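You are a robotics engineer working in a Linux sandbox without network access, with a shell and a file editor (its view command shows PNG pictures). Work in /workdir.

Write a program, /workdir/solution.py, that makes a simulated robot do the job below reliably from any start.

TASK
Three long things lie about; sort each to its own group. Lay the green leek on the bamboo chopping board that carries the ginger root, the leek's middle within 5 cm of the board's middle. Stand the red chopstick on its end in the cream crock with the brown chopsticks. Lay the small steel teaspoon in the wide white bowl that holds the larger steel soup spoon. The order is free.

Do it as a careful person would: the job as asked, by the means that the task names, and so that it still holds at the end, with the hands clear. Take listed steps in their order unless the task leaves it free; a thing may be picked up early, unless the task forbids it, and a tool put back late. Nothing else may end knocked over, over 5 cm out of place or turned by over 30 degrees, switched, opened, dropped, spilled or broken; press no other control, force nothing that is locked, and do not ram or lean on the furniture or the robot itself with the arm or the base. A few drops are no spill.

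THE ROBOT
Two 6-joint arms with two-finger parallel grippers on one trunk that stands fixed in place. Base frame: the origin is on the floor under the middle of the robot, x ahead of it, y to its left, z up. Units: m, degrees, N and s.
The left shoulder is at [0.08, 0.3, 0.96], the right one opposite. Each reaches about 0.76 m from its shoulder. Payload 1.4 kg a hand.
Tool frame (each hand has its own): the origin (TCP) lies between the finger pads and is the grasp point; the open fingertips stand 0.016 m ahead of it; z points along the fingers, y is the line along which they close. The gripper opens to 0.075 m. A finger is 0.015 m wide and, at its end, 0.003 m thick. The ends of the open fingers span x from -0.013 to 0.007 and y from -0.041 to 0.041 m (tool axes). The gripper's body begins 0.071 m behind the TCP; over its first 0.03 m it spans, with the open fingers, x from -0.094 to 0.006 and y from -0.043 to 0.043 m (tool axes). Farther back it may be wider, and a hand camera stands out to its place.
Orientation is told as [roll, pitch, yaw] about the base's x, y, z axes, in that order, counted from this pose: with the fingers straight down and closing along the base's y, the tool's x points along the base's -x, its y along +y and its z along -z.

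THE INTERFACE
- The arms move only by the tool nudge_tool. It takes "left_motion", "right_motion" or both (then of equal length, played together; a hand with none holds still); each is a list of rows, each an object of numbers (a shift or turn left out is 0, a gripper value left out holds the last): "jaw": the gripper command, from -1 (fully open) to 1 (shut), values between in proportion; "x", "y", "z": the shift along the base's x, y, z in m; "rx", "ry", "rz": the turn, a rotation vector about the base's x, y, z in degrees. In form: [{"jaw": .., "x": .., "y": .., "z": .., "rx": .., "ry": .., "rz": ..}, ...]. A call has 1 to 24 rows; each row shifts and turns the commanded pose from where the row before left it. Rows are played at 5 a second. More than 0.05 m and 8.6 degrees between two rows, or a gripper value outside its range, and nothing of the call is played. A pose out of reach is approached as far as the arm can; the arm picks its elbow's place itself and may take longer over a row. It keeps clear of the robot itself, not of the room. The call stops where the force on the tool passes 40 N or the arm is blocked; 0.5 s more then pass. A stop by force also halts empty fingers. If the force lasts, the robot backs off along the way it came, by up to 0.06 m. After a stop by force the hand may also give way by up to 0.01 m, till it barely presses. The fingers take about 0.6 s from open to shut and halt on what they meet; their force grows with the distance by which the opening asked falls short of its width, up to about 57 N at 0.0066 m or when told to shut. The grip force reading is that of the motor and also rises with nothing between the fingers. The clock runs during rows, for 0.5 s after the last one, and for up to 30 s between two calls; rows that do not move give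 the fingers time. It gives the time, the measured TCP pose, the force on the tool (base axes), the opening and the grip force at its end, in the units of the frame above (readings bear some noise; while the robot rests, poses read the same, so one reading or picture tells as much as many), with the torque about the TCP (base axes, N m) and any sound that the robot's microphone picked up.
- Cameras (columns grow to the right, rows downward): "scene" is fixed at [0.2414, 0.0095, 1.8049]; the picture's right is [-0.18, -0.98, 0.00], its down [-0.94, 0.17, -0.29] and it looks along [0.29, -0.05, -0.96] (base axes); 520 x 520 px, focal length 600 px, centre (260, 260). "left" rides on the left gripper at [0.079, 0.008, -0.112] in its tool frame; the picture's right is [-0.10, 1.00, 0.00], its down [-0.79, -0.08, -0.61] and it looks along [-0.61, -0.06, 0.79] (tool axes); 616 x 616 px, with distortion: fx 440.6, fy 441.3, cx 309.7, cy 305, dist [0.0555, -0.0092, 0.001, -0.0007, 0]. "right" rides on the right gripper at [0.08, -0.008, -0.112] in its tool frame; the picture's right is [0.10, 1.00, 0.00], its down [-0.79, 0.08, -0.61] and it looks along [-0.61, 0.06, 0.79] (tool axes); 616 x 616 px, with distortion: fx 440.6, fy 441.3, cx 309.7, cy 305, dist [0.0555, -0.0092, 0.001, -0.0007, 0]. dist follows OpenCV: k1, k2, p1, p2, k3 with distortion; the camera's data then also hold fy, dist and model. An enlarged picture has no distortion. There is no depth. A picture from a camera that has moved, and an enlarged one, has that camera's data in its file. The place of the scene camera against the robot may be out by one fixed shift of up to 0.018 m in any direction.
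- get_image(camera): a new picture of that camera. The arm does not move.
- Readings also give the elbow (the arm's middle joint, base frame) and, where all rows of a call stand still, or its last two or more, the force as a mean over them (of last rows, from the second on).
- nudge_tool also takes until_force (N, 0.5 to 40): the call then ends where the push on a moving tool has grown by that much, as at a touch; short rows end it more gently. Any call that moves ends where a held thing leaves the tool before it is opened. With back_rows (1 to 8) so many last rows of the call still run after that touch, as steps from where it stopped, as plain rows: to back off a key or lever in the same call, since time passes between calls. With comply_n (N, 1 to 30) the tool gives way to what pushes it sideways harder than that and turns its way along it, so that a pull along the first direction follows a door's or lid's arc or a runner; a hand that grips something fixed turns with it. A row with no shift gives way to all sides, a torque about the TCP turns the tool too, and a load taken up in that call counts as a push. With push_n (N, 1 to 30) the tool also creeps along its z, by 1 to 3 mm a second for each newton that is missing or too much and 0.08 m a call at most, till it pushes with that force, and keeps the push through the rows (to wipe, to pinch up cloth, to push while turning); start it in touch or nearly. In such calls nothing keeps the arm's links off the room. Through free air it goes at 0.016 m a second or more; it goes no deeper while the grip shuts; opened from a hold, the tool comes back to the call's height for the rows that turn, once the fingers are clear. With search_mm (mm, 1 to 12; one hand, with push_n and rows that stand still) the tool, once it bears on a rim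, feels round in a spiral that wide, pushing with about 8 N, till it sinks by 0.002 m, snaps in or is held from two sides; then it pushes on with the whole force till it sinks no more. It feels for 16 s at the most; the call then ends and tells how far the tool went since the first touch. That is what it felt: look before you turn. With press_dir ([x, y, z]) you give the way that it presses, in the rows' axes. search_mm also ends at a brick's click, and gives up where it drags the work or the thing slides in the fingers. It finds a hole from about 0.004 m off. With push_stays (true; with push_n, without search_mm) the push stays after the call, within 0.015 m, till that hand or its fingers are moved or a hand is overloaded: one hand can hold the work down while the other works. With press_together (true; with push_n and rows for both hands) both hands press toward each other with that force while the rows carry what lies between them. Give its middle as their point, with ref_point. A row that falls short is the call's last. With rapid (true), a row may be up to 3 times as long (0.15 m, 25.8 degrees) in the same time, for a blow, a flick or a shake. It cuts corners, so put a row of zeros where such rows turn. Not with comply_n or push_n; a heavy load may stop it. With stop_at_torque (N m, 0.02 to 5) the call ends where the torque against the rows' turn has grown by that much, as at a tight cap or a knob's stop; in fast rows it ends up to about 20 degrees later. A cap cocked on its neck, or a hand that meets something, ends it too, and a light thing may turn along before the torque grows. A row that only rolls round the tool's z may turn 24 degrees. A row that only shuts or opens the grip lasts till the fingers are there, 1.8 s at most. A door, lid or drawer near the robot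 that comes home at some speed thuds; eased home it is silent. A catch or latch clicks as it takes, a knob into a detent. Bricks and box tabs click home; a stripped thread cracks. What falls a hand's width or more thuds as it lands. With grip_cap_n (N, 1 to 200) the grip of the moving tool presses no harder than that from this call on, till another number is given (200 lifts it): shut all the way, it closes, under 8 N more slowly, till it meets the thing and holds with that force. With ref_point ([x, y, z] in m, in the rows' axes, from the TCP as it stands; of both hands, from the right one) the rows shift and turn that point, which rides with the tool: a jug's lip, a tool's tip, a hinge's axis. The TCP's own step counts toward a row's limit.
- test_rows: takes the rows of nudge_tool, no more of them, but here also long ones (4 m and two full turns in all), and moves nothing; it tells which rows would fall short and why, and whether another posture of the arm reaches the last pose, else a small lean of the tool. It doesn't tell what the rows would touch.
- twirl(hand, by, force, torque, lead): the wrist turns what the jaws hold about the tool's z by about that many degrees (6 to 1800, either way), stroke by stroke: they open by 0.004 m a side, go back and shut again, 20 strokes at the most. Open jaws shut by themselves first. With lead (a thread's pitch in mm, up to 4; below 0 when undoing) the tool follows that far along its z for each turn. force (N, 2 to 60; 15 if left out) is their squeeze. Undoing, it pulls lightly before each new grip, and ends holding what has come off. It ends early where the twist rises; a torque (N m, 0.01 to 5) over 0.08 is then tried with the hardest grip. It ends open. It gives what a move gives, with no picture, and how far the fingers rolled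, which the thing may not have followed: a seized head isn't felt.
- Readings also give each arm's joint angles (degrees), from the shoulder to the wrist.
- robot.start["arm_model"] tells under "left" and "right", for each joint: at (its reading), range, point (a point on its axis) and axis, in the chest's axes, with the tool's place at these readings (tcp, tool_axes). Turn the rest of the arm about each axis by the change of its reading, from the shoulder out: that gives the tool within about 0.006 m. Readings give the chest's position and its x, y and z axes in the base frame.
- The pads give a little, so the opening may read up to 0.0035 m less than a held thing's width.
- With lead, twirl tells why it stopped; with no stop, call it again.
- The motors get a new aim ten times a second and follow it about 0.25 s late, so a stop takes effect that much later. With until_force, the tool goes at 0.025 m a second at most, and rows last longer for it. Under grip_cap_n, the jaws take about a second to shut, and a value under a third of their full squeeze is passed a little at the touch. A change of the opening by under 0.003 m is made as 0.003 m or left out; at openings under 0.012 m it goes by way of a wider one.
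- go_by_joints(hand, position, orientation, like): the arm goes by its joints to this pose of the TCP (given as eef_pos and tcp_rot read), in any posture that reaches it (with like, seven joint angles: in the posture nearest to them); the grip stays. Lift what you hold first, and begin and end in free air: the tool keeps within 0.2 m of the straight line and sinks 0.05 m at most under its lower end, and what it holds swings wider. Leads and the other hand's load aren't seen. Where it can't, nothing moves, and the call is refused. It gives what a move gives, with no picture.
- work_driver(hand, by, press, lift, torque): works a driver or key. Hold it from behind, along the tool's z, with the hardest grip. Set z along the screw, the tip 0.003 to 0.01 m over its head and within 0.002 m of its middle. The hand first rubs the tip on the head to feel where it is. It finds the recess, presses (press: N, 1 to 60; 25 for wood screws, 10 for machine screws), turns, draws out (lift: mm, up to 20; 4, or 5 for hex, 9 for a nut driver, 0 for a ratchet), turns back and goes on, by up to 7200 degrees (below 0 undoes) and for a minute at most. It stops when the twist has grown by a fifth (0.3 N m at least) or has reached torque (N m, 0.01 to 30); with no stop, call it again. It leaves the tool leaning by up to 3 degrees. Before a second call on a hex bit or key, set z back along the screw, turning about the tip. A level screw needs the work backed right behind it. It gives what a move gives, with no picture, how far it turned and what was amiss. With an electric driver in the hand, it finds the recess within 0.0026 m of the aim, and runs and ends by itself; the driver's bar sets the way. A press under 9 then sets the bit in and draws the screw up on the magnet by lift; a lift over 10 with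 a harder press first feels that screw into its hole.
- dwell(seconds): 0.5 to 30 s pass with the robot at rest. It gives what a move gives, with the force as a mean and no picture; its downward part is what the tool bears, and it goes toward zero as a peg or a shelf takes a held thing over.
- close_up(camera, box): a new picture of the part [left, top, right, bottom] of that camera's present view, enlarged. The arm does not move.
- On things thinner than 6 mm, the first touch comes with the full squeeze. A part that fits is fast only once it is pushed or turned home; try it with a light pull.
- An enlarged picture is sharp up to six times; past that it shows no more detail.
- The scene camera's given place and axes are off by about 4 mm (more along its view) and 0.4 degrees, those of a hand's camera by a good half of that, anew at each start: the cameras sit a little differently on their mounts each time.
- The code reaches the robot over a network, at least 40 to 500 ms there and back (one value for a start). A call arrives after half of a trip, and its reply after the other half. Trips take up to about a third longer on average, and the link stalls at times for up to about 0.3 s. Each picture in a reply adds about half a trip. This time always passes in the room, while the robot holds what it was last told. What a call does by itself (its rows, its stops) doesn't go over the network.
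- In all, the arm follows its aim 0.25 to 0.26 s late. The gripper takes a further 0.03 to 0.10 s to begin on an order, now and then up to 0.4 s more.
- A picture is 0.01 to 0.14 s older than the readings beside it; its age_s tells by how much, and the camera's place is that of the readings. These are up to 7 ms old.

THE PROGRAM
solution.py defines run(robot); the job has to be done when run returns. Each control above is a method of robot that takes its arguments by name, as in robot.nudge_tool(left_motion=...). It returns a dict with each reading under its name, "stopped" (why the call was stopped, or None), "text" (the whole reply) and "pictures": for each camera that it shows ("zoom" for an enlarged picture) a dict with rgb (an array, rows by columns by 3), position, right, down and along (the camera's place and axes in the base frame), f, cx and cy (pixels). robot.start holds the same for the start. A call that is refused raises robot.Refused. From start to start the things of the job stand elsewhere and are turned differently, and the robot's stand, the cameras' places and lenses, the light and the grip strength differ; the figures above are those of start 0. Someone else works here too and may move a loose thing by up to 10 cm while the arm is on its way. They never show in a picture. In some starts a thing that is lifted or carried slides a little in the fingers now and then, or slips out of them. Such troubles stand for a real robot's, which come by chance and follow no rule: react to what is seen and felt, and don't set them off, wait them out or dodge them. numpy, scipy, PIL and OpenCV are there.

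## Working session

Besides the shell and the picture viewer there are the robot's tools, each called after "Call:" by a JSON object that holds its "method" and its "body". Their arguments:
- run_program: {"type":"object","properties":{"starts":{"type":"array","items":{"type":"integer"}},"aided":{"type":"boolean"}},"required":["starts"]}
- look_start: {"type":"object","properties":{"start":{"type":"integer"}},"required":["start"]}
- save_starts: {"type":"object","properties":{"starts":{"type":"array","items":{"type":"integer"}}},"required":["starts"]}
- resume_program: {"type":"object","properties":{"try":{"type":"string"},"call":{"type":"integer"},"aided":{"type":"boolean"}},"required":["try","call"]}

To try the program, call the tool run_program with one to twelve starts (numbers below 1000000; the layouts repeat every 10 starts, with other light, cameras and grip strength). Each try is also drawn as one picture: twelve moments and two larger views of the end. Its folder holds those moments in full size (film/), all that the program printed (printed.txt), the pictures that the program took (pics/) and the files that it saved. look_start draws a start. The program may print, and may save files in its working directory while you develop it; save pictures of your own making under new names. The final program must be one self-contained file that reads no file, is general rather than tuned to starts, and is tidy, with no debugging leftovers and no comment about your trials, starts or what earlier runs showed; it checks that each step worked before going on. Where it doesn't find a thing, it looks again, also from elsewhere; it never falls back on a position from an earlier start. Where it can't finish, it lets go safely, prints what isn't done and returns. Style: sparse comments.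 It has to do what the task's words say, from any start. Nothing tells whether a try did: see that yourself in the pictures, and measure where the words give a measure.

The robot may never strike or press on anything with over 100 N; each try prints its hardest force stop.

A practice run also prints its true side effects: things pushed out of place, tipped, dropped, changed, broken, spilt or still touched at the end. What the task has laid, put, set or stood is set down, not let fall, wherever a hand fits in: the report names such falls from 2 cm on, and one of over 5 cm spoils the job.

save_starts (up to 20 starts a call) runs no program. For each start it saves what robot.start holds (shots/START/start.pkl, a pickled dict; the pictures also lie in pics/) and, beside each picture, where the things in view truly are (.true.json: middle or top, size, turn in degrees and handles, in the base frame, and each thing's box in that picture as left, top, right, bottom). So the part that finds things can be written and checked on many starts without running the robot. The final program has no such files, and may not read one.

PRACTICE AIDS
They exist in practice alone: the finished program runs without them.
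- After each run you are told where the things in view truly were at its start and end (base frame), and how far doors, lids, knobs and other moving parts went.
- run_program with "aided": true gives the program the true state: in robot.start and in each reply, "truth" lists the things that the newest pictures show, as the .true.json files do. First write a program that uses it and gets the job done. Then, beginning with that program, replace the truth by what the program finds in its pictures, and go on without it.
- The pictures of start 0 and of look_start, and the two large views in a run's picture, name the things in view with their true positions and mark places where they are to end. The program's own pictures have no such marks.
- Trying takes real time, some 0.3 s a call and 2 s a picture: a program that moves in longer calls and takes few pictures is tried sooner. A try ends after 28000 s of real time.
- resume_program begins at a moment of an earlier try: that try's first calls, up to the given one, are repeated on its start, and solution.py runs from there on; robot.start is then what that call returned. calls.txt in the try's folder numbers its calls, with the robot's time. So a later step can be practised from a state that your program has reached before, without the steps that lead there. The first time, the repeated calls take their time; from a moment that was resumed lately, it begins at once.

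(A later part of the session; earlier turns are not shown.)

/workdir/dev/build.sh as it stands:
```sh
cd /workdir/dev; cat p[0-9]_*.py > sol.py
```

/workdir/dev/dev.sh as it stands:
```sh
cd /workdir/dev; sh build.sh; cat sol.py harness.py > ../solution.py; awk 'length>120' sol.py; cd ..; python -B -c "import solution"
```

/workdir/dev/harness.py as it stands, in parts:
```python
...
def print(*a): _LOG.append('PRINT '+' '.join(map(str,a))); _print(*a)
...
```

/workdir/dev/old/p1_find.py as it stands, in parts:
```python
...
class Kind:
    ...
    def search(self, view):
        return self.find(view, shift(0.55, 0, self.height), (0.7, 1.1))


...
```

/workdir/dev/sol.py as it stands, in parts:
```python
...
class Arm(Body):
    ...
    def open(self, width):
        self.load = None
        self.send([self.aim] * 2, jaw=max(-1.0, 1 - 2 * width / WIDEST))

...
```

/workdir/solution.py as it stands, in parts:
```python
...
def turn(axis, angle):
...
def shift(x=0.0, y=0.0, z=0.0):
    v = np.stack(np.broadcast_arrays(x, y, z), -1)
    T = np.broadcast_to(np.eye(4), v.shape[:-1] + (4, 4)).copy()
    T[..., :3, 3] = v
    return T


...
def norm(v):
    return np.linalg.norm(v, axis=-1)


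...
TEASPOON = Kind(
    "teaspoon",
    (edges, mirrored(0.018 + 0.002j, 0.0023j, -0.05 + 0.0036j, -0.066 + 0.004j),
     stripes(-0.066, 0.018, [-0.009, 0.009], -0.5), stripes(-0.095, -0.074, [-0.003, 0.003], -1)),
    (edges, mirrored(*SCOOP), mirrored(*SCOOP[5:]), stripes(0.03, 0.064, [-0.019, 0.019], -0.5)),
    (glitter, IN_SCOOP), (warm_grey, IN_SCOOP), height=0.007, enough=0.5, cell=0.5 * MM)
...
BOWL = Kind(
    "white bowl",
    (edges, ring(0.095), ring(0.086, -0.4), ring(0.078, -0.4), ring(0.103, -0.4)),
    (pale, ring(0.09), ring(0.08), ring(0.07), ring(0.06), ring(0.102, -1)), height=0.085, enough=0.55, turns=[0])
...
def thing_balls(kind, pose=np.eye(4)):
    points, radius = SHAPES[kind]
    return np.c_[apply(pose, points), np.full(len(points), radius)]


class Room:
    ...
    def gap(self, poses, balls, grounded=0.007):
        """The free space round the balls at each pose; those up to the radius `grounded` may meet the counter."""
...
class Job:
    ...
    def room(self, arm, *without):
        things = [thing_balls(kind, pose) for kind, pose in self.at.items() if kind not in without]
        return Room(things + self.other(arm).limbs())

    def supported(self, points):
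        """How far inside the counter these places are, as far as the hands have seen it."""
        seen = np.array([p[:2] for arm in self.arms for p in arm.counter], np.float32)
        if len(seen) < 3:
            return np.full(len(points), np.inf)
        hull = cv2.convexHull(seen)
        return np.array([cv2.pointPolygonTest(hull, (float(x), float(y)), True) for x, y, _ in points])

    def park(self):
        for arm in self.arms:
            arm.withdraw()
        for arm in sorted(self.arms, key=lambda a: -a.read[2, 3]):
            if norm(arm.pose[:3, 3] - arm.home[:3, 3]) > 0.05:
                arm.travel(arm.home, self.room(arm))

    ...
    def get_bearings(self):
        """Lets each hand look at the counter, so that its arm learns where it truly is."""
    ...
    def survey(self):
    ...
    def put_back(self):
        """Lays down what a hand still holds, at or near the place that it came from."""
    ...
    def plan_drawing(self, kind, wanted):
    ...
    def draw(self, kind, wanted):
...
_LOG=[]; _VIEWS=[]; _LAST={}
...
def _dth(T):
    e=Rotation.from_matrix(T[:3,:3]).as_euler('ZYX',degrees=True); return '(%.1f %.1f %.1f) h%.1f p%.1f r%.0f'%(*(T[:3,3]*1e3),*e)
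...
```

Call:
{"method": "run_program", "body": {"starts": [19,24,25], "aided": true}}

```text
start 19: the program ran to its end; ended at 303 s after 157 calls; force stops 0; side effects: none; picture: runs/012_start19/film.png
truly, at the start (base frame, m): leek middle [0.611, 0.136, 0.829], turned -90.0 degrees; bamboo chopping board middle [0.504, 0.195, 0.809], turned -90.0 degrees; bamboo chopstick middle [0.545, -0.01, 0.803], turned 0.0 degrees; teaspoon middle [0.476, -0.082, 0.807], turned -6.0 degrees; noodle bowl middle [0.47, -0.22, 0.842], turned -90.0 degrees; ginger root middle [0.42, 0.32, 0.829], turned -90.0 degrees; soup spoon middle [0.446, -0.223, 0.889], turned -91.0 degrees; scrap of leek skin middle [0.34, 0.173, 0.801], turned -85.0 degrees; small rice bowl middle [0.677, 0.251, 0.828], turned -110.0 degrees; piece of raw pork middle [0.681, 0.252, 0.824]; top drawer middle [0.568, -0.272, 0.678], slid to 0.0 (shut 0.0, open 0.475); lettuce leaf middle [0.58, 0.533, 0.714], turned 138.0 degrees; tomato middle [0.656, -0.363, 0.826]; lettuce leaf middle [0.591, 0.542, 0.684], turned -43.0 degrees; kitchen scale tare button middle [0.678, -0.286, 0.819], slid to -0.0 (shut 0.0, open 0.002); lettuce leaf middle [0.614, 0.567, 0.714], turned -43.0 degrees
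truly, at the end (base frame, m): leek middle [0.508, 0.192, 0.829], turned -92.0 degrees; bamboo chopping board middle [0.504, 0.195, 0.809], turned -90.0 degrees; bamboo chopstick middle [0.687, -0.061, 0.927], turned -152.0 degrees; teaspoon middle [0.488, -0.242, 0.848], turned 117.0 degrees; noodle bowl middle [0.47, -0.22, 0.842], turned -90.0 degrees; ginger root middle [0.42, 0.32, 0.829], turned -90.0 degrees; soup spoon middle [0.446, -0.223, 0.889], turned -91.0 degrees
truly, parts that move: top drawer slides from 0 (shut) to 475 (open) mm: 0 at the start, 0 to 0 on the way, 0 at the end; kitchen scale tare button slides from 0 (shut) to 2 (open) mm: -0 at the start, -0 to -0 on the way, -0 at the end; salt jar lid turns from 0 (shut) to 85 (open) degrees: -0 at the start, -0 to -0 on the way, -0 at the end

start 24: the program ran to its end; ended at 320 s after 150 calls; force stops 0; side effects: none; picture: runs/012_start24/film.png
truly, at the start (base frame, m): leek middle [0.524, 0.078, 0.829], turned -91.0 degrees; bamboo chopping board middle [0.418, 0.139, 0.809], turned -91.0 degrees; bamboo chopstick middle [0.495, -0.06, 0.803], turned 0.0 degrees; crock top [0.67, -0.09, 0.81], turned -90.0 degrees; teaspoon middle [0.354, -0.123, 0.807], turned 12.0 degrees; noodle bowl middle [0.42, -0.27, 0.842], turned -90.0 degrees; ginger root middle [0.337, 0.265, 0.829], turned -91.0 degrees; soup spoon middle [0.396, -0.273, 0.889], turned -91.0 degrees; small rice bowl middle [0.627, 0.201, 0.828], turned -110.0 degrees; piece of raw pork middle [0.631, 0.202, 0.824]; lettuce leaf middle [0.53, 0.483, 0.714], turned 138.0 degrees; top drawer middle [0.518, -0.322, 0.678], slid to 0.0 (shut 0.0, open 0.475); lettuce leaf middle [0.541,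 0.492, 0.684], turned -43.0 degrees; lettuce leaf middle [0.564, 0.517, 0.714], turned -43.0 degrees; lettuce leaf middle [0.604, 0.48, 0.698], turned 47.0 degrees; yellow draining basket middle [0.565, 0.517, 0.689], turned -43.0 degrees
truly, at the end (base frame, m): leek middle [0.42, 0.137, 0.829], turned -92.0 degrees; bamboo chopping board middle [0.417, 0.139, 0.809], turned -91.0 degrees; bamboo chopstick middle [0.632, -0.1, 0.928], turned -165.0 degrees; crock top [0.67, -0.09, 0.81], turned -90.0 degrees; teaspoon middle [0.44, -0.269, 0.861], turned 91.0 degrees; noodle bowl middle [0.42, -0.27, 0.842], turned -90.0 degrees; soup spoon middle [0.396, -0.273, 0.889], turned -91.0 degrees; ginger root middle [0.336, 0.265, 0.829], turned -91.0 degrees; garlic bulb middle [0.585, -0.585, 0.826], turned -70.0 degrees; tomato middle [0.602, -0.512, 0.826]; tomato middle [0.606, -0.413, 0.826]; yellow draining basket middle [0.565, 0.517, 0.689], turned -43.0 degrees
truly, parts that move: top drawer slides from 0 (shut) to 475 (open) mm: 0 at the start, 0 to 0 on the way, 0 at the end; kitchen scale tare button slides from 0 (shut) to 2 (open) mm: -0 at the start, -0 to -0 on the way, -0 at the end

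start 25: the program ran to its end; ended at 362 s after 175 calls; force stops 0; side effects: none; picture: runs/012_start25/film.png
truly, at the start (base frame, m): leek middle [0.561, 0.136, 0.829], turned -90.0 degrees; bamboo chopping board middle [0.454, 0.195, 0.809], turned -90.0 degrees; bamboo chopstick middle [0.495, -0.01, 0.803], turned 0.0 degrees; teaspoon middle [0.402, -0.081, 0.807], turned -176.0 degrees; noodle bowl middle [0.42, -0.22, 0.842], turned -90.0 degrees; ginger root middle [0.37, 0.32, 0.829], turned -90.0 degrees; soup spoon middle [0.396, -0.223, 0.889], turned -91.0 degrees; small rice bowl middle [0.627, 0.251, 0.828], turned -110.0 degrees; piece of raw pork middle [0.631, 0.252, 0.824]; top drawer middle [0.518, -0.272, 0.678], slid to 0.0 (shut 0.0, open 0.475); tomato middle [0.606, -0.363, 0.826]; lettuce leaf middle [0.53, 0.533, 0.714], turned 138.0 degrees; kitchen scale tare button middle [0.628, -0.286, 0.819], slid to -0.0 (shut 0.0, open 0.002); tomato middle [0.602, -0.462, 0.826]; lettuce leaf middle [0.541, 0.542, 0.684], turned -43.0 degrees; lettuce leaf middle [0.564, 0.567, 0.714], turned -43.0 degrees
truly, at the end (base frame, m): leek middle [0.455, 0.195, 0.829], turned -91.0 degrees; bamboo chopping board middle [0.453, 0.195, 0.809], turned -90.0 degrees; bamboo chopstick middle [0.634, -0.056, 0.927], turned -157.0 degrees; teaspoon middle [0.432, -0.246, 0.847], turned 106.0 degrees; noodle bowl middle [0.42, -0.22, 0.842], turned -90.0 degrees; ginger root middle [0.37, 0.32, 0.829], turned -90.0 degrees; soup spoon middle [0.396, -0.223, 0.889], turned -91.0 degrees; garlic bulb middle [0.585, -0.535, 0.826], turned -70.0 degrees; tomato middle [0.602, -0.462, 0.826]; tomato middle [0.606, -0.363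, 0.826]
truly, parts that move: top drawer slides from 0 (shut) to 475 (open) mm: 0 at the start, 0 to 0 on the way, 0 at the end; kitchen scale tare button slides from 0 (shut) to 2 (open) mm: -0 at the start, -0 to -0 on the way, -0 at the end; second drawer slides from 0 (shut) to 475 (open) mm: 0 at the start, 0 to 0 on the way, 0 at the end
the teaspoon slipped out of the fingers
```

```bash
cd /workdir/dev && cat > prelude.py <<'E'

# ======== development prelude: leaves a thing in an awkward place, then the job runs
_job_run=_run
def _run(robot):
    global Job
    j=Job(robot); j.survey(); j.get_bearings()
    rng=np.random.default_rng(int(1e7*abs(robot.start['pictures']['scene']['position'][0])))
    _PRELUDE(j,rng); j.park(); _LOG.append('PRELUDE OVER')
    j.doubted={}; cls=Job; Job=lambda robot: j
    _job_run(robot)
def _move(j,rng,kind,accept):
    base=j.at[kind]; room=j.room(j.arms[0],kind)
    for _ in range(4000):
        r,a,t=rng.uniform(0.04,0.1),rng.uniform(0,6.283),rng.uniform(-0.25,0.25)
        P=shift(r*math.cos(a),r*math.sin(a))@base@turn(2,t)
        if not accept(P) or room.gap(P[None],thing_balls(kind))[0]<0.006 or j.supported([P[:3,3]])[0]<0.04: continue
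        j.drawing_goals=lambda k,w:[P]
        try: j.plan_drawing(kind,None)
        except Trouble: continue
        _print('prelude: %s to'%kind.name,_dth(P),'from the bowl',np.round((P[:2,3]-j.at[BOWL][:2,3])*1e3))
        try: j.draw(kind,None)
        except Trouble as e: _print('prelude:',e); j.put_back()
        break
    del j.drawing_goals
def _spoon(j,rng): _move(j,rng,TEASPOON,lambda P: norm(P[:2,3]-j.at[BOWL][:2,3])<0.1)
E
cat > pre.sh <<'E'
cd /workdir/dev; sh dev.sh; cat prelude.py >> ../solution.py; echo "_PRELUDE=$1" >> ../solution.py; cd ..; python -B -c "import solution"
E
sh pre.sh _spoon
```

```text
(no output)
```

Call:
{"method": "run_program", "body": {"starts": [30,31,32,35,38,39], "aided": true}}

```text
start 30: the program ran to its end; ended at 483 s after 244 calls; force stops 0; side effects: none; picture: runs/013_start30/film.png
truly, at the start (base frame, m): leek middle [0.611, 0.136, 0.829], turned -90.0 degrees; bamboo chopping board middle [0.504, 0.195, 0.809], turned -90.0 degrees; bamboo chopstick middle [0.545, -0.01, 0.803], turned 0.0 degrees; teaspoon middle [0.475, -0.069, 0.807], turned -155.0 degrees; noodle bowl middle [0.47, -0.22, 0.842], turned -90.0 degrees; ginger root middle [0.42, 0.32, 0.829], turned -90.0 degrees; soup spoon middle [0.446, -0.223, 0.889], turned -91.0 degrees; small rice bowl middle [0.677, 0.251, 0.828], turned -110.0 degrees; piece of raw pork middle [0.681, 0.252, 0.824]; top drawer middle [0.568, -0.272, 0.678], slid to 0.0 (shut 0.0, open 0.475); lettuce leaf middle [0.58, 0.533, 0.714], turned 138.0 degrees; tomato middle [0.656, -0.363, 0.826]; lettuce leaf middle [0.591, 0.542, 0.684], turned -43.0 degrees; kitchen scale tare button middle [0.678, -0.286, 0.819], slid to -0.0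 (shut 0.0, open 0.002); lettuce leaf middle [0.614, 0.567, 0.714], turned -43.0 degrees; lettuce leaf middle [0.615, 0.566, 0.698], turned -133.0 degrees
truly, at the end (base frame, m): leek middle [0.496, 0.199, 0.829], turned -91.0 degrees; bamboo chopping board middle [0.504, 0.195, 0.809], turned -90.0 degrees; bamboo chopstick middle [0.682, -0.051, 0.928], turned -167.0 degrees; teaspoon middle [0.485, -0.195, 0.848], turned -104.0 degrees; noodle bowl middle [0.47, -0.221, 0.842], turned -91.0 degrees; ginger root middle [0.42, 0.32, 0.829], turned -90.0 degrees; soup spoon middle [0.448, -0.224, 0.888], turned -92.0 degrees
truly, parts that move: top drawer slides from 0 (shut) to 475 (open) mm: 0 at the start, 0 to 0 on the way, 0 at the end; kitchen scale tare button slides from 0 (shut) to 2 (open) mm: -0 at the start, -0 to -0 on the way, -0 at the end; second drawer slides from 0 (shut) to 475 (open) mm: 0 at the start, 0 to 0 on the way, 0 at the end
prelude: teaspoon to (475.5 -127.4 807.0) h-153.5 p0.0 r0 from the bowl [-5. 90.]
the fingers missed the teaspoon

start 31: the program ran to its end; ended at 354 s after 166 calls; force stops 0; side effects: none; picture: runs/013_start31/film.png
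truly, at the start (base frame, m): leek middle [0.561, 0.186, 0.829], turned -90.0 degrees; bamboo chopping board middle [0.454, 0.245, 0.809], turned -90.0 degrees; bamboo chopstick middle [0.495, 0.04, 0.803], turned 0.0 degrees; crock top [0.67, 0.01, 0.81], turned -90.0 degrees; teaspoon middle [0.398, -0.006, 0.807], turned 8.0 degrees; noodle bowl middle [0.42, -0.17, 0.842], turned -90.0 degrees; ginger root middle [0.37, 0.37, 0.829], turned -90.0 degrees; soup spoon middle [0.396, -0.173, 0.889], turned -91.0 degrees; small rice bowl middle [0.627, 0.301, 0.828], turned -110.0 degrees; piece of raw pork middle [0.631, 0.302, 0.824]; top drawer middle [0.518, -0.222, 0.678], slid to 0.0 (shut 0.0, open 0.475); tomato middle [0.606, -0.313, 0.826]; tomato middle [0.602, -0.412, 0.826]; kitchen scale tare button middle [0.628, -0.236, 0.819], slid to -0.0 (shut 0.0, open 0.002); garlic bulb middle [0.585, -0.485, 0.826], turned -70.0 degrees; lettuce leaf middle [0.53, 0.583, 0.714], turned 138.0 degrees
truly, at the end (base frame, m): leek middle [0.456, 0.242, 0.829], turned -92.0 degrees; bamboo chopping board middle [0.454, 0.245, 0.809], turned -90.0 degrees; bamboo chopstick middle [0.632, 0.021, 0.928], turned 155.0 degrees; teaspoon middle [0.427, -0.142, 0.848], turned -88.0 degrees; noodle bowl middle [0.42, -0.17, 0.842], turned -90.0 degrees; ginger root middle [0.37, 0.37, 0.829], turned -90.0 degrees; soup spoon middle [0.396, -0.173, 0.889], turned -91.0 degrees; garlic bulb middle [0.585, -0.485, 0.826], turned -70.0 degrees; tomato middle [0.602, -0.412, 0.826]; lettuce leaf middle [0.541, 0.592, 0.684], turned -43.0 degrees
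truly, parts that move: top drawer slides from 0 (shut) to 475 (open) mm: 0 at the start, 0 to 0 on the way, 0 at the end; kitchen scale tare button slides from 0 (shut) to 2 (open) mm: -0 at the start, -0 to -0 on the way, -0 at the end; oil jug lid turns from 0 (shut) to 85 (open) degrees: -0 at the start, -0 to -0 on the way, -0 at the end

start 32: the program ran to its end; ended at 389 s after 208 calls; force stops 0; side effects: none; picture: runs/013_start32/film.png
truly, at the start (base frame, m): leek middle [0.611, 0.136, 0.829], turned -90.0 degrees; bamboo chopping board middle [0.504, 0.195, 0.809], turned -90.0 degrees; bamboo chopstick middle [0.545, -0.01, 0.803], turned 0.0 degrees; crock top [0.72, -0.04, 0.81], turned -90.0 degrees; teaspoon middle [0.466, -0.074, 0.807], turned 15.0 degrees; noodle bowl middle [0.47, -0.22, 0.842], turned -90.0 degrees; ginger root middle [0.42, 0.32, 0.829], turned -90.0 degrees; soup spoon middle [0.446, -0.223, 0.889], turned -91.0 degrees; small rice bowl middle [0.677, 0.251, 0.828], turned -110.0 degrees; piece of raw pork middle [0.681, 0.252, 0.824]; top drawer middle [0.568, -0.272, 0.678], slid to 0.0 (shut 0.0, open 0.475); lettuce leaf middle [0.58, 0.533, 0.714], turned 138.0 degrees; tomato middle [0.656, -0.363, 0.826]; lettuce leaf middle [0.591, 0.542, 0.684], turned -43.0 degrees; kitchen scale tare button middle [0.678, -0.286, 0.819], slid to -0.0 (shut 0.0, open 0.002); lettuce leaf middle [0.614, 0.567, 0.714], turned -43.0 degrees
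truly, at the end (base frame, m): leek middle [0.506, 0.195, 0.829], turned -91.0 degrees; bamboo chopping board middle [0.504, 0.195, 0.809], turned -90.0 degrees; bamboo chopstick middle [0.686, -0.061, 0.928], turned -147.0 degrees; crock top [0.72, -0.04, 0.81], turned -90.0 degrees; teaspoon middle [0.481, -0.246, 0.847], turned 103.0 degrees; noodle bowl middle [0.47, -0.22, 0.842], turned -90.0 degrees; ginger root middle [0.42, 0.32, 0.829], turned -90.0 degrees; soup spoon middle [0.446, -0.223, 0.889], turned -91.0 degrees
truly, parts that move: top drawer slides from 0 (shut) to 475 (open) mm: 0 at the start, 0 to 0 on the way, 0 at the end; kitchen scale tare button slides from 0 (shut) to 2 (open) mm: -0 at the start, -0 to -0 on the way, -0 at the end
prelude: teaspoon to (436.9 -136.4 807.0) h0.8 p0.0 r0 from the bowl [-38.  88.]
prelude: the fingers missed the teaspoon
the teaspoon slipped out of the fingers

start 35: the program ran to its end; ended at 398 s after 203 calls; force stops 0; side effects: none; picture: runs/013_start35/film.png
truly, at the start (base frame, m): leek middle [0.561, 0.136, 0.829], turned -90.0 degrees; bamboo chopping board middle [0.454, 0.195, 0.809], turned -90.0 degrees; bamboo chopstick middle [0.495, -0.01, 0.803], turned 0.0 degrees; crock top [0.67, -0.04, 0.81], turned -90.0 degrees; teaspoon middle [0.402, -0.081, 0.807], turned -176.0 degrees; noodle bowl middle [0.42, -0.22, 0.842], turned -90.0 degrees; ginger root middle [0.37, 0.32, 0.829], turned -90.0 degrees; soup spoon middle [0.396, -0.223, 0.889], turned -91.0 degrees; small rice bowl middle [0.627, 0.251, 0.828], turned -110.0 degrees; piece of raw pork middle [0.631, 0.252, 0.824]; top drawer middle [0.518, -0.272, 0.678], slid to 0.0 (shut 0.0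, open 0.475); tomato middle [0.606, -0.363, 0.826]; lettuce leaf middle [0.53, 0.533, 0.714], turned 138.0 degrees; kitchen scale tare button middle [0.628, -0.286, 0.819], slid to -0.0 (shut 0.0, open 0.002); tomato middle [0.602, -0.462, 0.826]; lettuce leaf middle [0.541, 0.542, 0.684], turned -43.0 degrees
truly, at the end (base frame, m): leek middle [0.454, 0.192, 0.829], turned -90.0 degrees; bamboo chopping board middle [0.454, 0.195, 0.809], turned -90.0 degrees; bamboo chopstick middle [0.633, -0.052, 0.927], turned -162.0 degrees; crock top [0.67, -0.04, 0.81], turned -90.0 degrees; teaspoon middle [0.423, -0.193, 0.847], turned -94.0 degrees; noodle bowl middle [0.42, -0.22, 0.842], turned -90.0 degrees; ginger root middle [0.37, 0.32, 0.829], turned -90.0 degrees; soup spoon middle [0.396, -0.223, 0.889], turned -91.0 degrees; garlic bulb middle [0.585, -0.535, 0.826], turned -70.0 degrees; lettuce leaf middle [0.53, 0.533, 0.714], turned 138.0 degrees; tomato middle [0.602, -0.462, 0.826]; lettuce leaf middle [0.564, 0.567, 0.714], turned -43.0 degrees
truly, parts that move: top drawer slides from 0 (shut) to 475 (open) mm: 0 at the start, 0 to 0 on the way, 0 at the end; kitchen scale tare button slides from 0 (shut) to 2 (open) mm: -0 at the start, -0 to -0 on the way, -0 at the end; salt jar lid turns from 0 (shut) to 85 (open) degrees: -0 at the start, -0 to -0 on the way, -0 at the end; oil jug lid turns from 0 (shut) to 85 (open) degrees: -0 at the start, -0 to -0 on the way, -0 at the end
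prelude: teaspoon to (441.3 -149.3 807.0) h-164.6 p0.0 r0 from the bowl [11. 86.]
prelude: the fingers missed the teaspoon
the teaspoon slipped out of the fingers

start 38: the program ran to its end; ended at 518 s after 259 calls; force stops 0; side effects: none; picture: runs/013_start38/film.png
truly, at the start (base frame, m): leek middle [0.561, 0.186, 0.829], turned -90.0 degrees; bamboo chopping board middle [0.454, 0.245, 0.809], turned -90.0 degrees; bamboo chopstick middle [0.495, 0.04, 0.803], turned 0.0 degrees; crock top [0.67, 0.01, 0.81], turned -90.0 degrees; teaspoon middle [0.342, -0.027, 0.807], turned 163.0 degrees; noodle bowl middle [0.42, -0.17, 0.842], turned -90.0 degrees; ginger root middle [0.37, 0.37, 0.829], turned -90.0 degrees; soup spoon middle [0.396, -0.173, 0.889], turned -91.0 degrees; small rice bowl middle [0.627, 0.301, 0.828], turned -110.0 degrees; piece of raw pork middle [0.631, 0.302, 0.824]; tomato middle [0.606, -0.313, 0.826]; top drawer middle [0.518, -0.222, 0.678], slid to 0.0 (shut 0.0, open 0.475); tomato middle [0.602, -0.412, 0.826]; kitchen scale tare button middle [0.628, -0.236, 0.819], slid to -0.0 (shut 0.0, open 0.002); garlic bulb middle [0.585, -0.485, 0.826], turned -70.0 degrees; lettuce leaf middle [0.53, 0.583, 0.714], turned 138.0 degrees
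truly, at the end (base frame, m): leek middle [0.453, 0.247, 0.829], turned -91.0 degrees; bamboo chopping board middle [0.453, 0.245, 0.809], turned -90.0 degrees; bamboo chopstick middle [0.633, 0.024, 0.928], turned 154.0 degrees; teaspoon middle [0.436, -0.145, 0.848], turned -108.0 degrees; noodle bowl middle [0.42, -0.17, 0.842], turned -90.0 degrees; ginger root middle [0.37, 0.37, 0.829], turned -90.0 degrees; soup spoon middle [0.396, -0.173, 0.889], turned -91.0 degrees; garlic bulb middle [0.585, -0.485, 0.826], turned -70.0 degrees; lettuce leaf middle [0.53, 0.583, 0.714], turned 138.0 degrees; tomato middle [0.602, -0.412, 0.826]
truly, parts that move: top drawer slides from 0 (shut) to 475 (open) mm: 0 at the start, 0 to 0 on the way, 0 at the end; kitchen scale tare button slides from 0 (shut) to 2 (open) mm: -0 at the start, -0 to -0 on the way, -0 at the end; second drawer slides from 0 (shut) to 475 (open) mm: 0 at the start, 0 to 0 on the way, 0 at the end; salt jar lid turns from 0 (shut) to 85 (open) degrees: -0 at the start, -0 to -0 on the way, -0 at the end; oil jug lid turns from 0 (shut) to 85 (open) degrees: -0 at the start, -0 to -0 on the way, -0 at the end
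prelude: teaspoon to (375.4 -78.2 807.0) h152.1 p0.0 r0 from the bowl [-38.  92.]
the teaspoon is not where it was

start 39: the program ran to its end; ended at 525 s after 240 calls; force stops 0; side effects: none; picture: runs/013_start39/film.png
truly, at the start (base frame, m): leek middle [0.611, 0.136, 0.829], turned -90.0 degrees; bamboo chopping board middle [0.504, 0.195, 0.809], turned -90.0 degrees; bamboo chopstick middle [0.545, -0.01, 0.803], turned 0.0 degrees; teaspoon middle [0.476, -0.082, 0.807], turned -6.0 degrees; noodle bowl middle [0.47, -0.22, 0.842], turned -90.0 degrees; ginger root middle [0.42, 0.32, 0.829], turned -90.0 degrees; soup spoon middle [0.446, -0.223, 0.889], turned -91.0 degrees; scrap of leek skin middle [0.34, 0.173, 0.801], turned -85.0 degrees; small rice bowl middle [0.677, 0.251, 0.828], turned -110.0 degrees; piece of raw pork middle [0.681, 0.252, 0.824]; top drawer middle [0.568, -0.272, 0.678], slid to 0.0 (shut 0.0, open 0.475); lettuce leaf middle [0.58, 0.533, 0.714], turned 138.0 degrees; tomato middle [0.656, -0.363, 0.826]; lettuce leaf middle [0.591, 0.542, 0.684], turned -43.0 degrees; kitchen scale tare button middle [0.678, -0.286, 0.819], slid to -0.0 (shut 0.0, open 0.002); lettuce leaf middle [0.614, 0.567, 0.714], turned -43.0 degrees
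truly, at the end (base frame, m): leek middle [0.509, 0.193, 0.829], turned -90.0 degrees; bamboo chopping board middle [0.504, 0.195, 0.809], turned -90.0 degrees; bamboo chopstick middle [0.685, -0.057, 0.928], turned -155.0 degrees; teaspoon middle [0.488, -0.241, 0.847], turned 128.0 degrees; noodle bowl middle [0.47, -0.22, 0.842], turned -90.0 degrees; ginger root middle [0.42, 0.32, 0.829], turned -90.0 degrees; soup spoon middle [0.446, -0.223, 0.889], turned -91.0 degrees; garlic bulb middle [0.635, -0.535, 0.826], turned -70.0 degrees; lettuce leaf middle [0.58, 0.533, 0.714], turned 138.0 degrees
truly, parts that move: top drawer slides from 0 (shut) to 475 (open) mm: 0 at the start, 0 to 0 on the way, 0 at the end; kitchen scale tare button slides from 0 (shut) to 2 (open) mm: -0 at the start, -0 to -0 on the way, -0 at the end; second drawer slides from 0 (shut) to 475 (open) mm: 0 at the start, 0 to 0 on the way, 0 at the end; salt jar lid turns from 0 (shut) to 85 (open) degrees: -0 at the start, -0 to -0 on the way, -0 at the end
prelude: teaspoon to (443.6 -129.9 807.0) h-18.1 p0.0 r0 from the bowl [-27.  78.]
prelude: the fingers missed the teaspoon
the left arm was stopped: stopped in row 8 (left hand): the held thing left the tool; the commanded pose is now the measured one
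the leek slipped out of the fingers
```

```bash
cd /workdir/dev && cat > picks.py <<'E'
import sys,glob,re
for d in sorted(glob.glob(f'/workdir/runs/{sys.argv[1]}_start*')):
    L=open(d+'/log.txt').read().split('\n'); print(d.split('/')[-1])
    for k,l in enumerate(L):
        if l.startswith('pick') and sys.argv[2] in l:
            e=next((i for i in range(k+1,len(L)) if 'jaw1.00' in L[i] or L[i].startswith('PRINT')),None)
            looks=[x for x in L[k:e] if 'look' in x]; fits=[re.search(r'near (\S+)',x).group(1)+re.search(r' d(\(\S+ \S+)',x).group(1)+')' for x in L[k:e] if 'near' in x]
            tr=[x.split('TRUE')[1] for x in L[e:e+16] if 'TRUE' in x][:2]
            print('  ',k+1,l[5:10],looks[-1].split(') ')[-1] if looks else '',*fits,re.search(r'miss.*',L[e-1]).group(0) if 'miss' in L[e-1] else '',re.search(r' w\S+ g\S+',L[e]).group(0) if 'jaw' in L[e] else L[e],*tr)
        if l.startswith('PRELUDE') or 'fit teaspoon 0' in l: print('     ',l.strip())
E
python picks.py 013 teaspoon | cut -c1-230
```

```text
013_start30
      fit teaspoon 0.70 (486.5 -64.0 807.0) h-154.2 p0.0 r0
   34 left  h33 t7 l-24 0.87(4.5 1.5) 0.75(-1.5 0.5) miss(-0.7 0.9 9.9)  w1.4 g28  teaspoon [477, -69, 810] y-161.0 t60  teaspoon [462, -122, 807] y-172.0 t18; odle bowl [470, -221, 842] y-91.0 t0; oup spoon [448, -224, 888] y-92.
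      PRELUDE OVER
      fit teaspoon 0.62 (473.0 -117.5 807.0) h-173.2 p0.0 r0
   77 left  h13 t7 l-33 0.73(4.3 1.7) 0.68(6.0 0.2) miss(-2.0 3.0 11.8)  w0.0 g44  teaspoon [463, -137, 807] y174.0 t13
      fit teaspoon 0.47 FAIL (323.3 -263.7 807.0) h-79.0 p0.0 r0
      fit teaspoon 0.58 (476.8 -133.2 807.0) h176.9 p0.0 r0
   122 left  h3 t7 l-32 0.55(0.3 0.1) 0.53(6.9 -0.3) miss(1.1 3.0 12.0)  w4.8 g30  teaspoon [464, -133, 807] y175.0 t11  teaspoon [401, -74, 807] y-148.0 t5
      fit teaspoon 0.71 (410.9 -68.6 807.0) h-148.4 p0.0 r0
   162 right h31 t0 l0 0.85(1.8 -0.6) 0.81(-1.1 0.7) miss(0.3 0.9 4.6)  w5.8 g30  teaspoon [402, -75, 807] y-149.0 t4  teaspoon [492, -204, 938] y-100.0 t25
013_start31
      fit teaspoon 0.61 (395.5 5.2 807.0) h7.2 p0.0 r0
      PRELUDE OVER
      fit teaspoon 0.61 (395.5 5.1 807.0) h7.3 p0.0 r0
   50 right h8 t12 l-0 0.75(5.0 0.3) 0.74(5.0 0.4) miss(-0.8 -0.2 6.2)  w6.2 g36  teaspoon [398, -5, 807] y8.0 t4  teaspoon [446, -144, 942] y-79.0 t16
013_start32
      fit teaspoon 0.67 (470.5 -79.0 807.0) h13.3 p0.0 r0
   34 right h26 t31 l-19 0.58(1.9 1.4) 0.58(-7.5 -0.5) miss(1.0 1.9 4.5)  w0.0 g29  teaspoon [467, -76, 807] y14.0 t0
      PRELUDE OVER
      fit teaspoon 0.69 (471.1 -80.1 807.0) h14.0 p0.0 r0
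   69 right h16 t12 l-9 0.66(7.1 -0.2) 0.70(6.4 0.4) miss(-0.2 -1.2 2.3)  w1.8 g28  teaspoon [467, -76, 811] y26.0 t82  teaspoon [447, -89, 807] y30.0 t0
      fit teaspoon 0.73 (451.3 -94.6 807.0) h29.8 p0.0 r0
   108 right h34 t11 l-18 0.62(7.5 0.0) 0.66(2.5 -0.8) miss(0.5 1.2 3.4)  w5.7 g31  teaspoon [448, -89, 807] y31.0 t1  teaspoon [503, -232, 946] y83.0 t17
013_start35
      fit teaspoon 0.68 (410.9 -94.0 807.0) h-176.0 p0.0 r0
   34 left  h11 t7 l-24 0.92(5.2 1.4) 0.86(6.0 -0.0) miss(0.9 1.3 7.3)  w0.0 g37  teaspoon [402, -83, 807] y-178.0 t3
      PRELUDE OVER
      fit teaspoon 0.69 (410.7 -96.0 807.0) h-177.5 p0.0 r0
   69 right h5 t12 l-9 1.01(-0.5 0.2) 0.81(-4.2 -0.1) miss(-1.5 -0.6 6.8)  w6.4 g45  teaspoon [402, -83, 807] y-178.0 t0  teaspoon [399, -86, 807] y-178.0 t13
      fit teaspoon 0.64 (408.2 -99.8 807.0) h-177.3 p0.0 r0
   108 right h8 t11 l-19 0.72(-1.9 -1.0) 0.72(-2.9 -0.4) miss(-0.3 0.9 7.9)  w5.9 g32  teaspoon [399, -84, 807] y-178.0 t13  teaspoon [448, -205, 938] y-82.0 t16
013_start38
      fit teaspoon 0.64 (334.9 -26.0 807.0) h163.4 p0.0 r0
   34 right h168 t-8 l16 0.60(-0.8 -0.3) 0.69(0.5 0.4) miss(0.9 3.5 4.0)  w5.3 g29  teaspoon [343, -24, 807] y166.0 t18  teaspoon [380, -78, 807] y152.0 t18
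      PRELUDE OVER
      fit teaspoon 0.64 (374.1 -77.0 807.0) h152.4 p0.0 r0
   77 right h156 t-16 l8 0.73(0.7 0.1) 0.77(1.5 -0.0) miss(-0.4 1.8 3.4)  w5.3 g30  teaspoon [379, -78, 807] y150.0 t14  teaspoon [371, -10, 807] y153.0 t0
      fit teaspoon 0.72 (365.0 -9.0 807.0) h153.6 p0.0 r0
   120 right h153 t0 l0 0.66(2.1 0.2) 0.21(-6.6 2.2)  PRINT the teaspoon is not where it was
      fit teaspoon 0.65 (349.3 -77.4 807.0) h169.9 p0.0 r0
   152 left  h1 t30 l-19 0.56(-2.7 -0.4) 0.62(-3.7 0.1) miss(0.8 0.1 7.2)  w4.7 g32  teaspoon [354, -76, 807] y169.0 t1  teaspoon [361, -18, 807] y-152.0 t0
      fit teaspoon 0.69 (355.0 -17.9 807.0) h-150.3 p0.0 r0
   192 right h29 t1 l-0 0.79(0.5 -0.1) 0.79(-0.9 -0.9) miss(0.1 0.3 2.6)  w5.9 g31  teaspoon [360, -16, 807] y-152.0 t6  teaspoon [441, -151, 940] y-100.0 t25
013_start39
      fit teaspoon 0.63 (474.9 -67.1 807.0) h-4.4 p0.0 r0
   34 right h5 t31 l-19 0.55(4.2 0.8) 0.59(-2.9 -1.1) miss(-0.2 0.9 8.7)  w0.0 g42  teaspoon [477, -79, 807] y-4.0 t0
      PRELUDE OVER
      fit teaspoon 0.59 (479.1 -64.9 807.0) h-1.0 p0.0 r0
   69 right h1 t24 l-10 0.60(4.3 -0.5) 0.71(0.9 0.5) miss(0.7 1.2 7.5)  w5.9 g34  teaspoon [478, -74, 808] y-4.0 t10  teaspoon [501, -218, 942] y108.0 t25
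```

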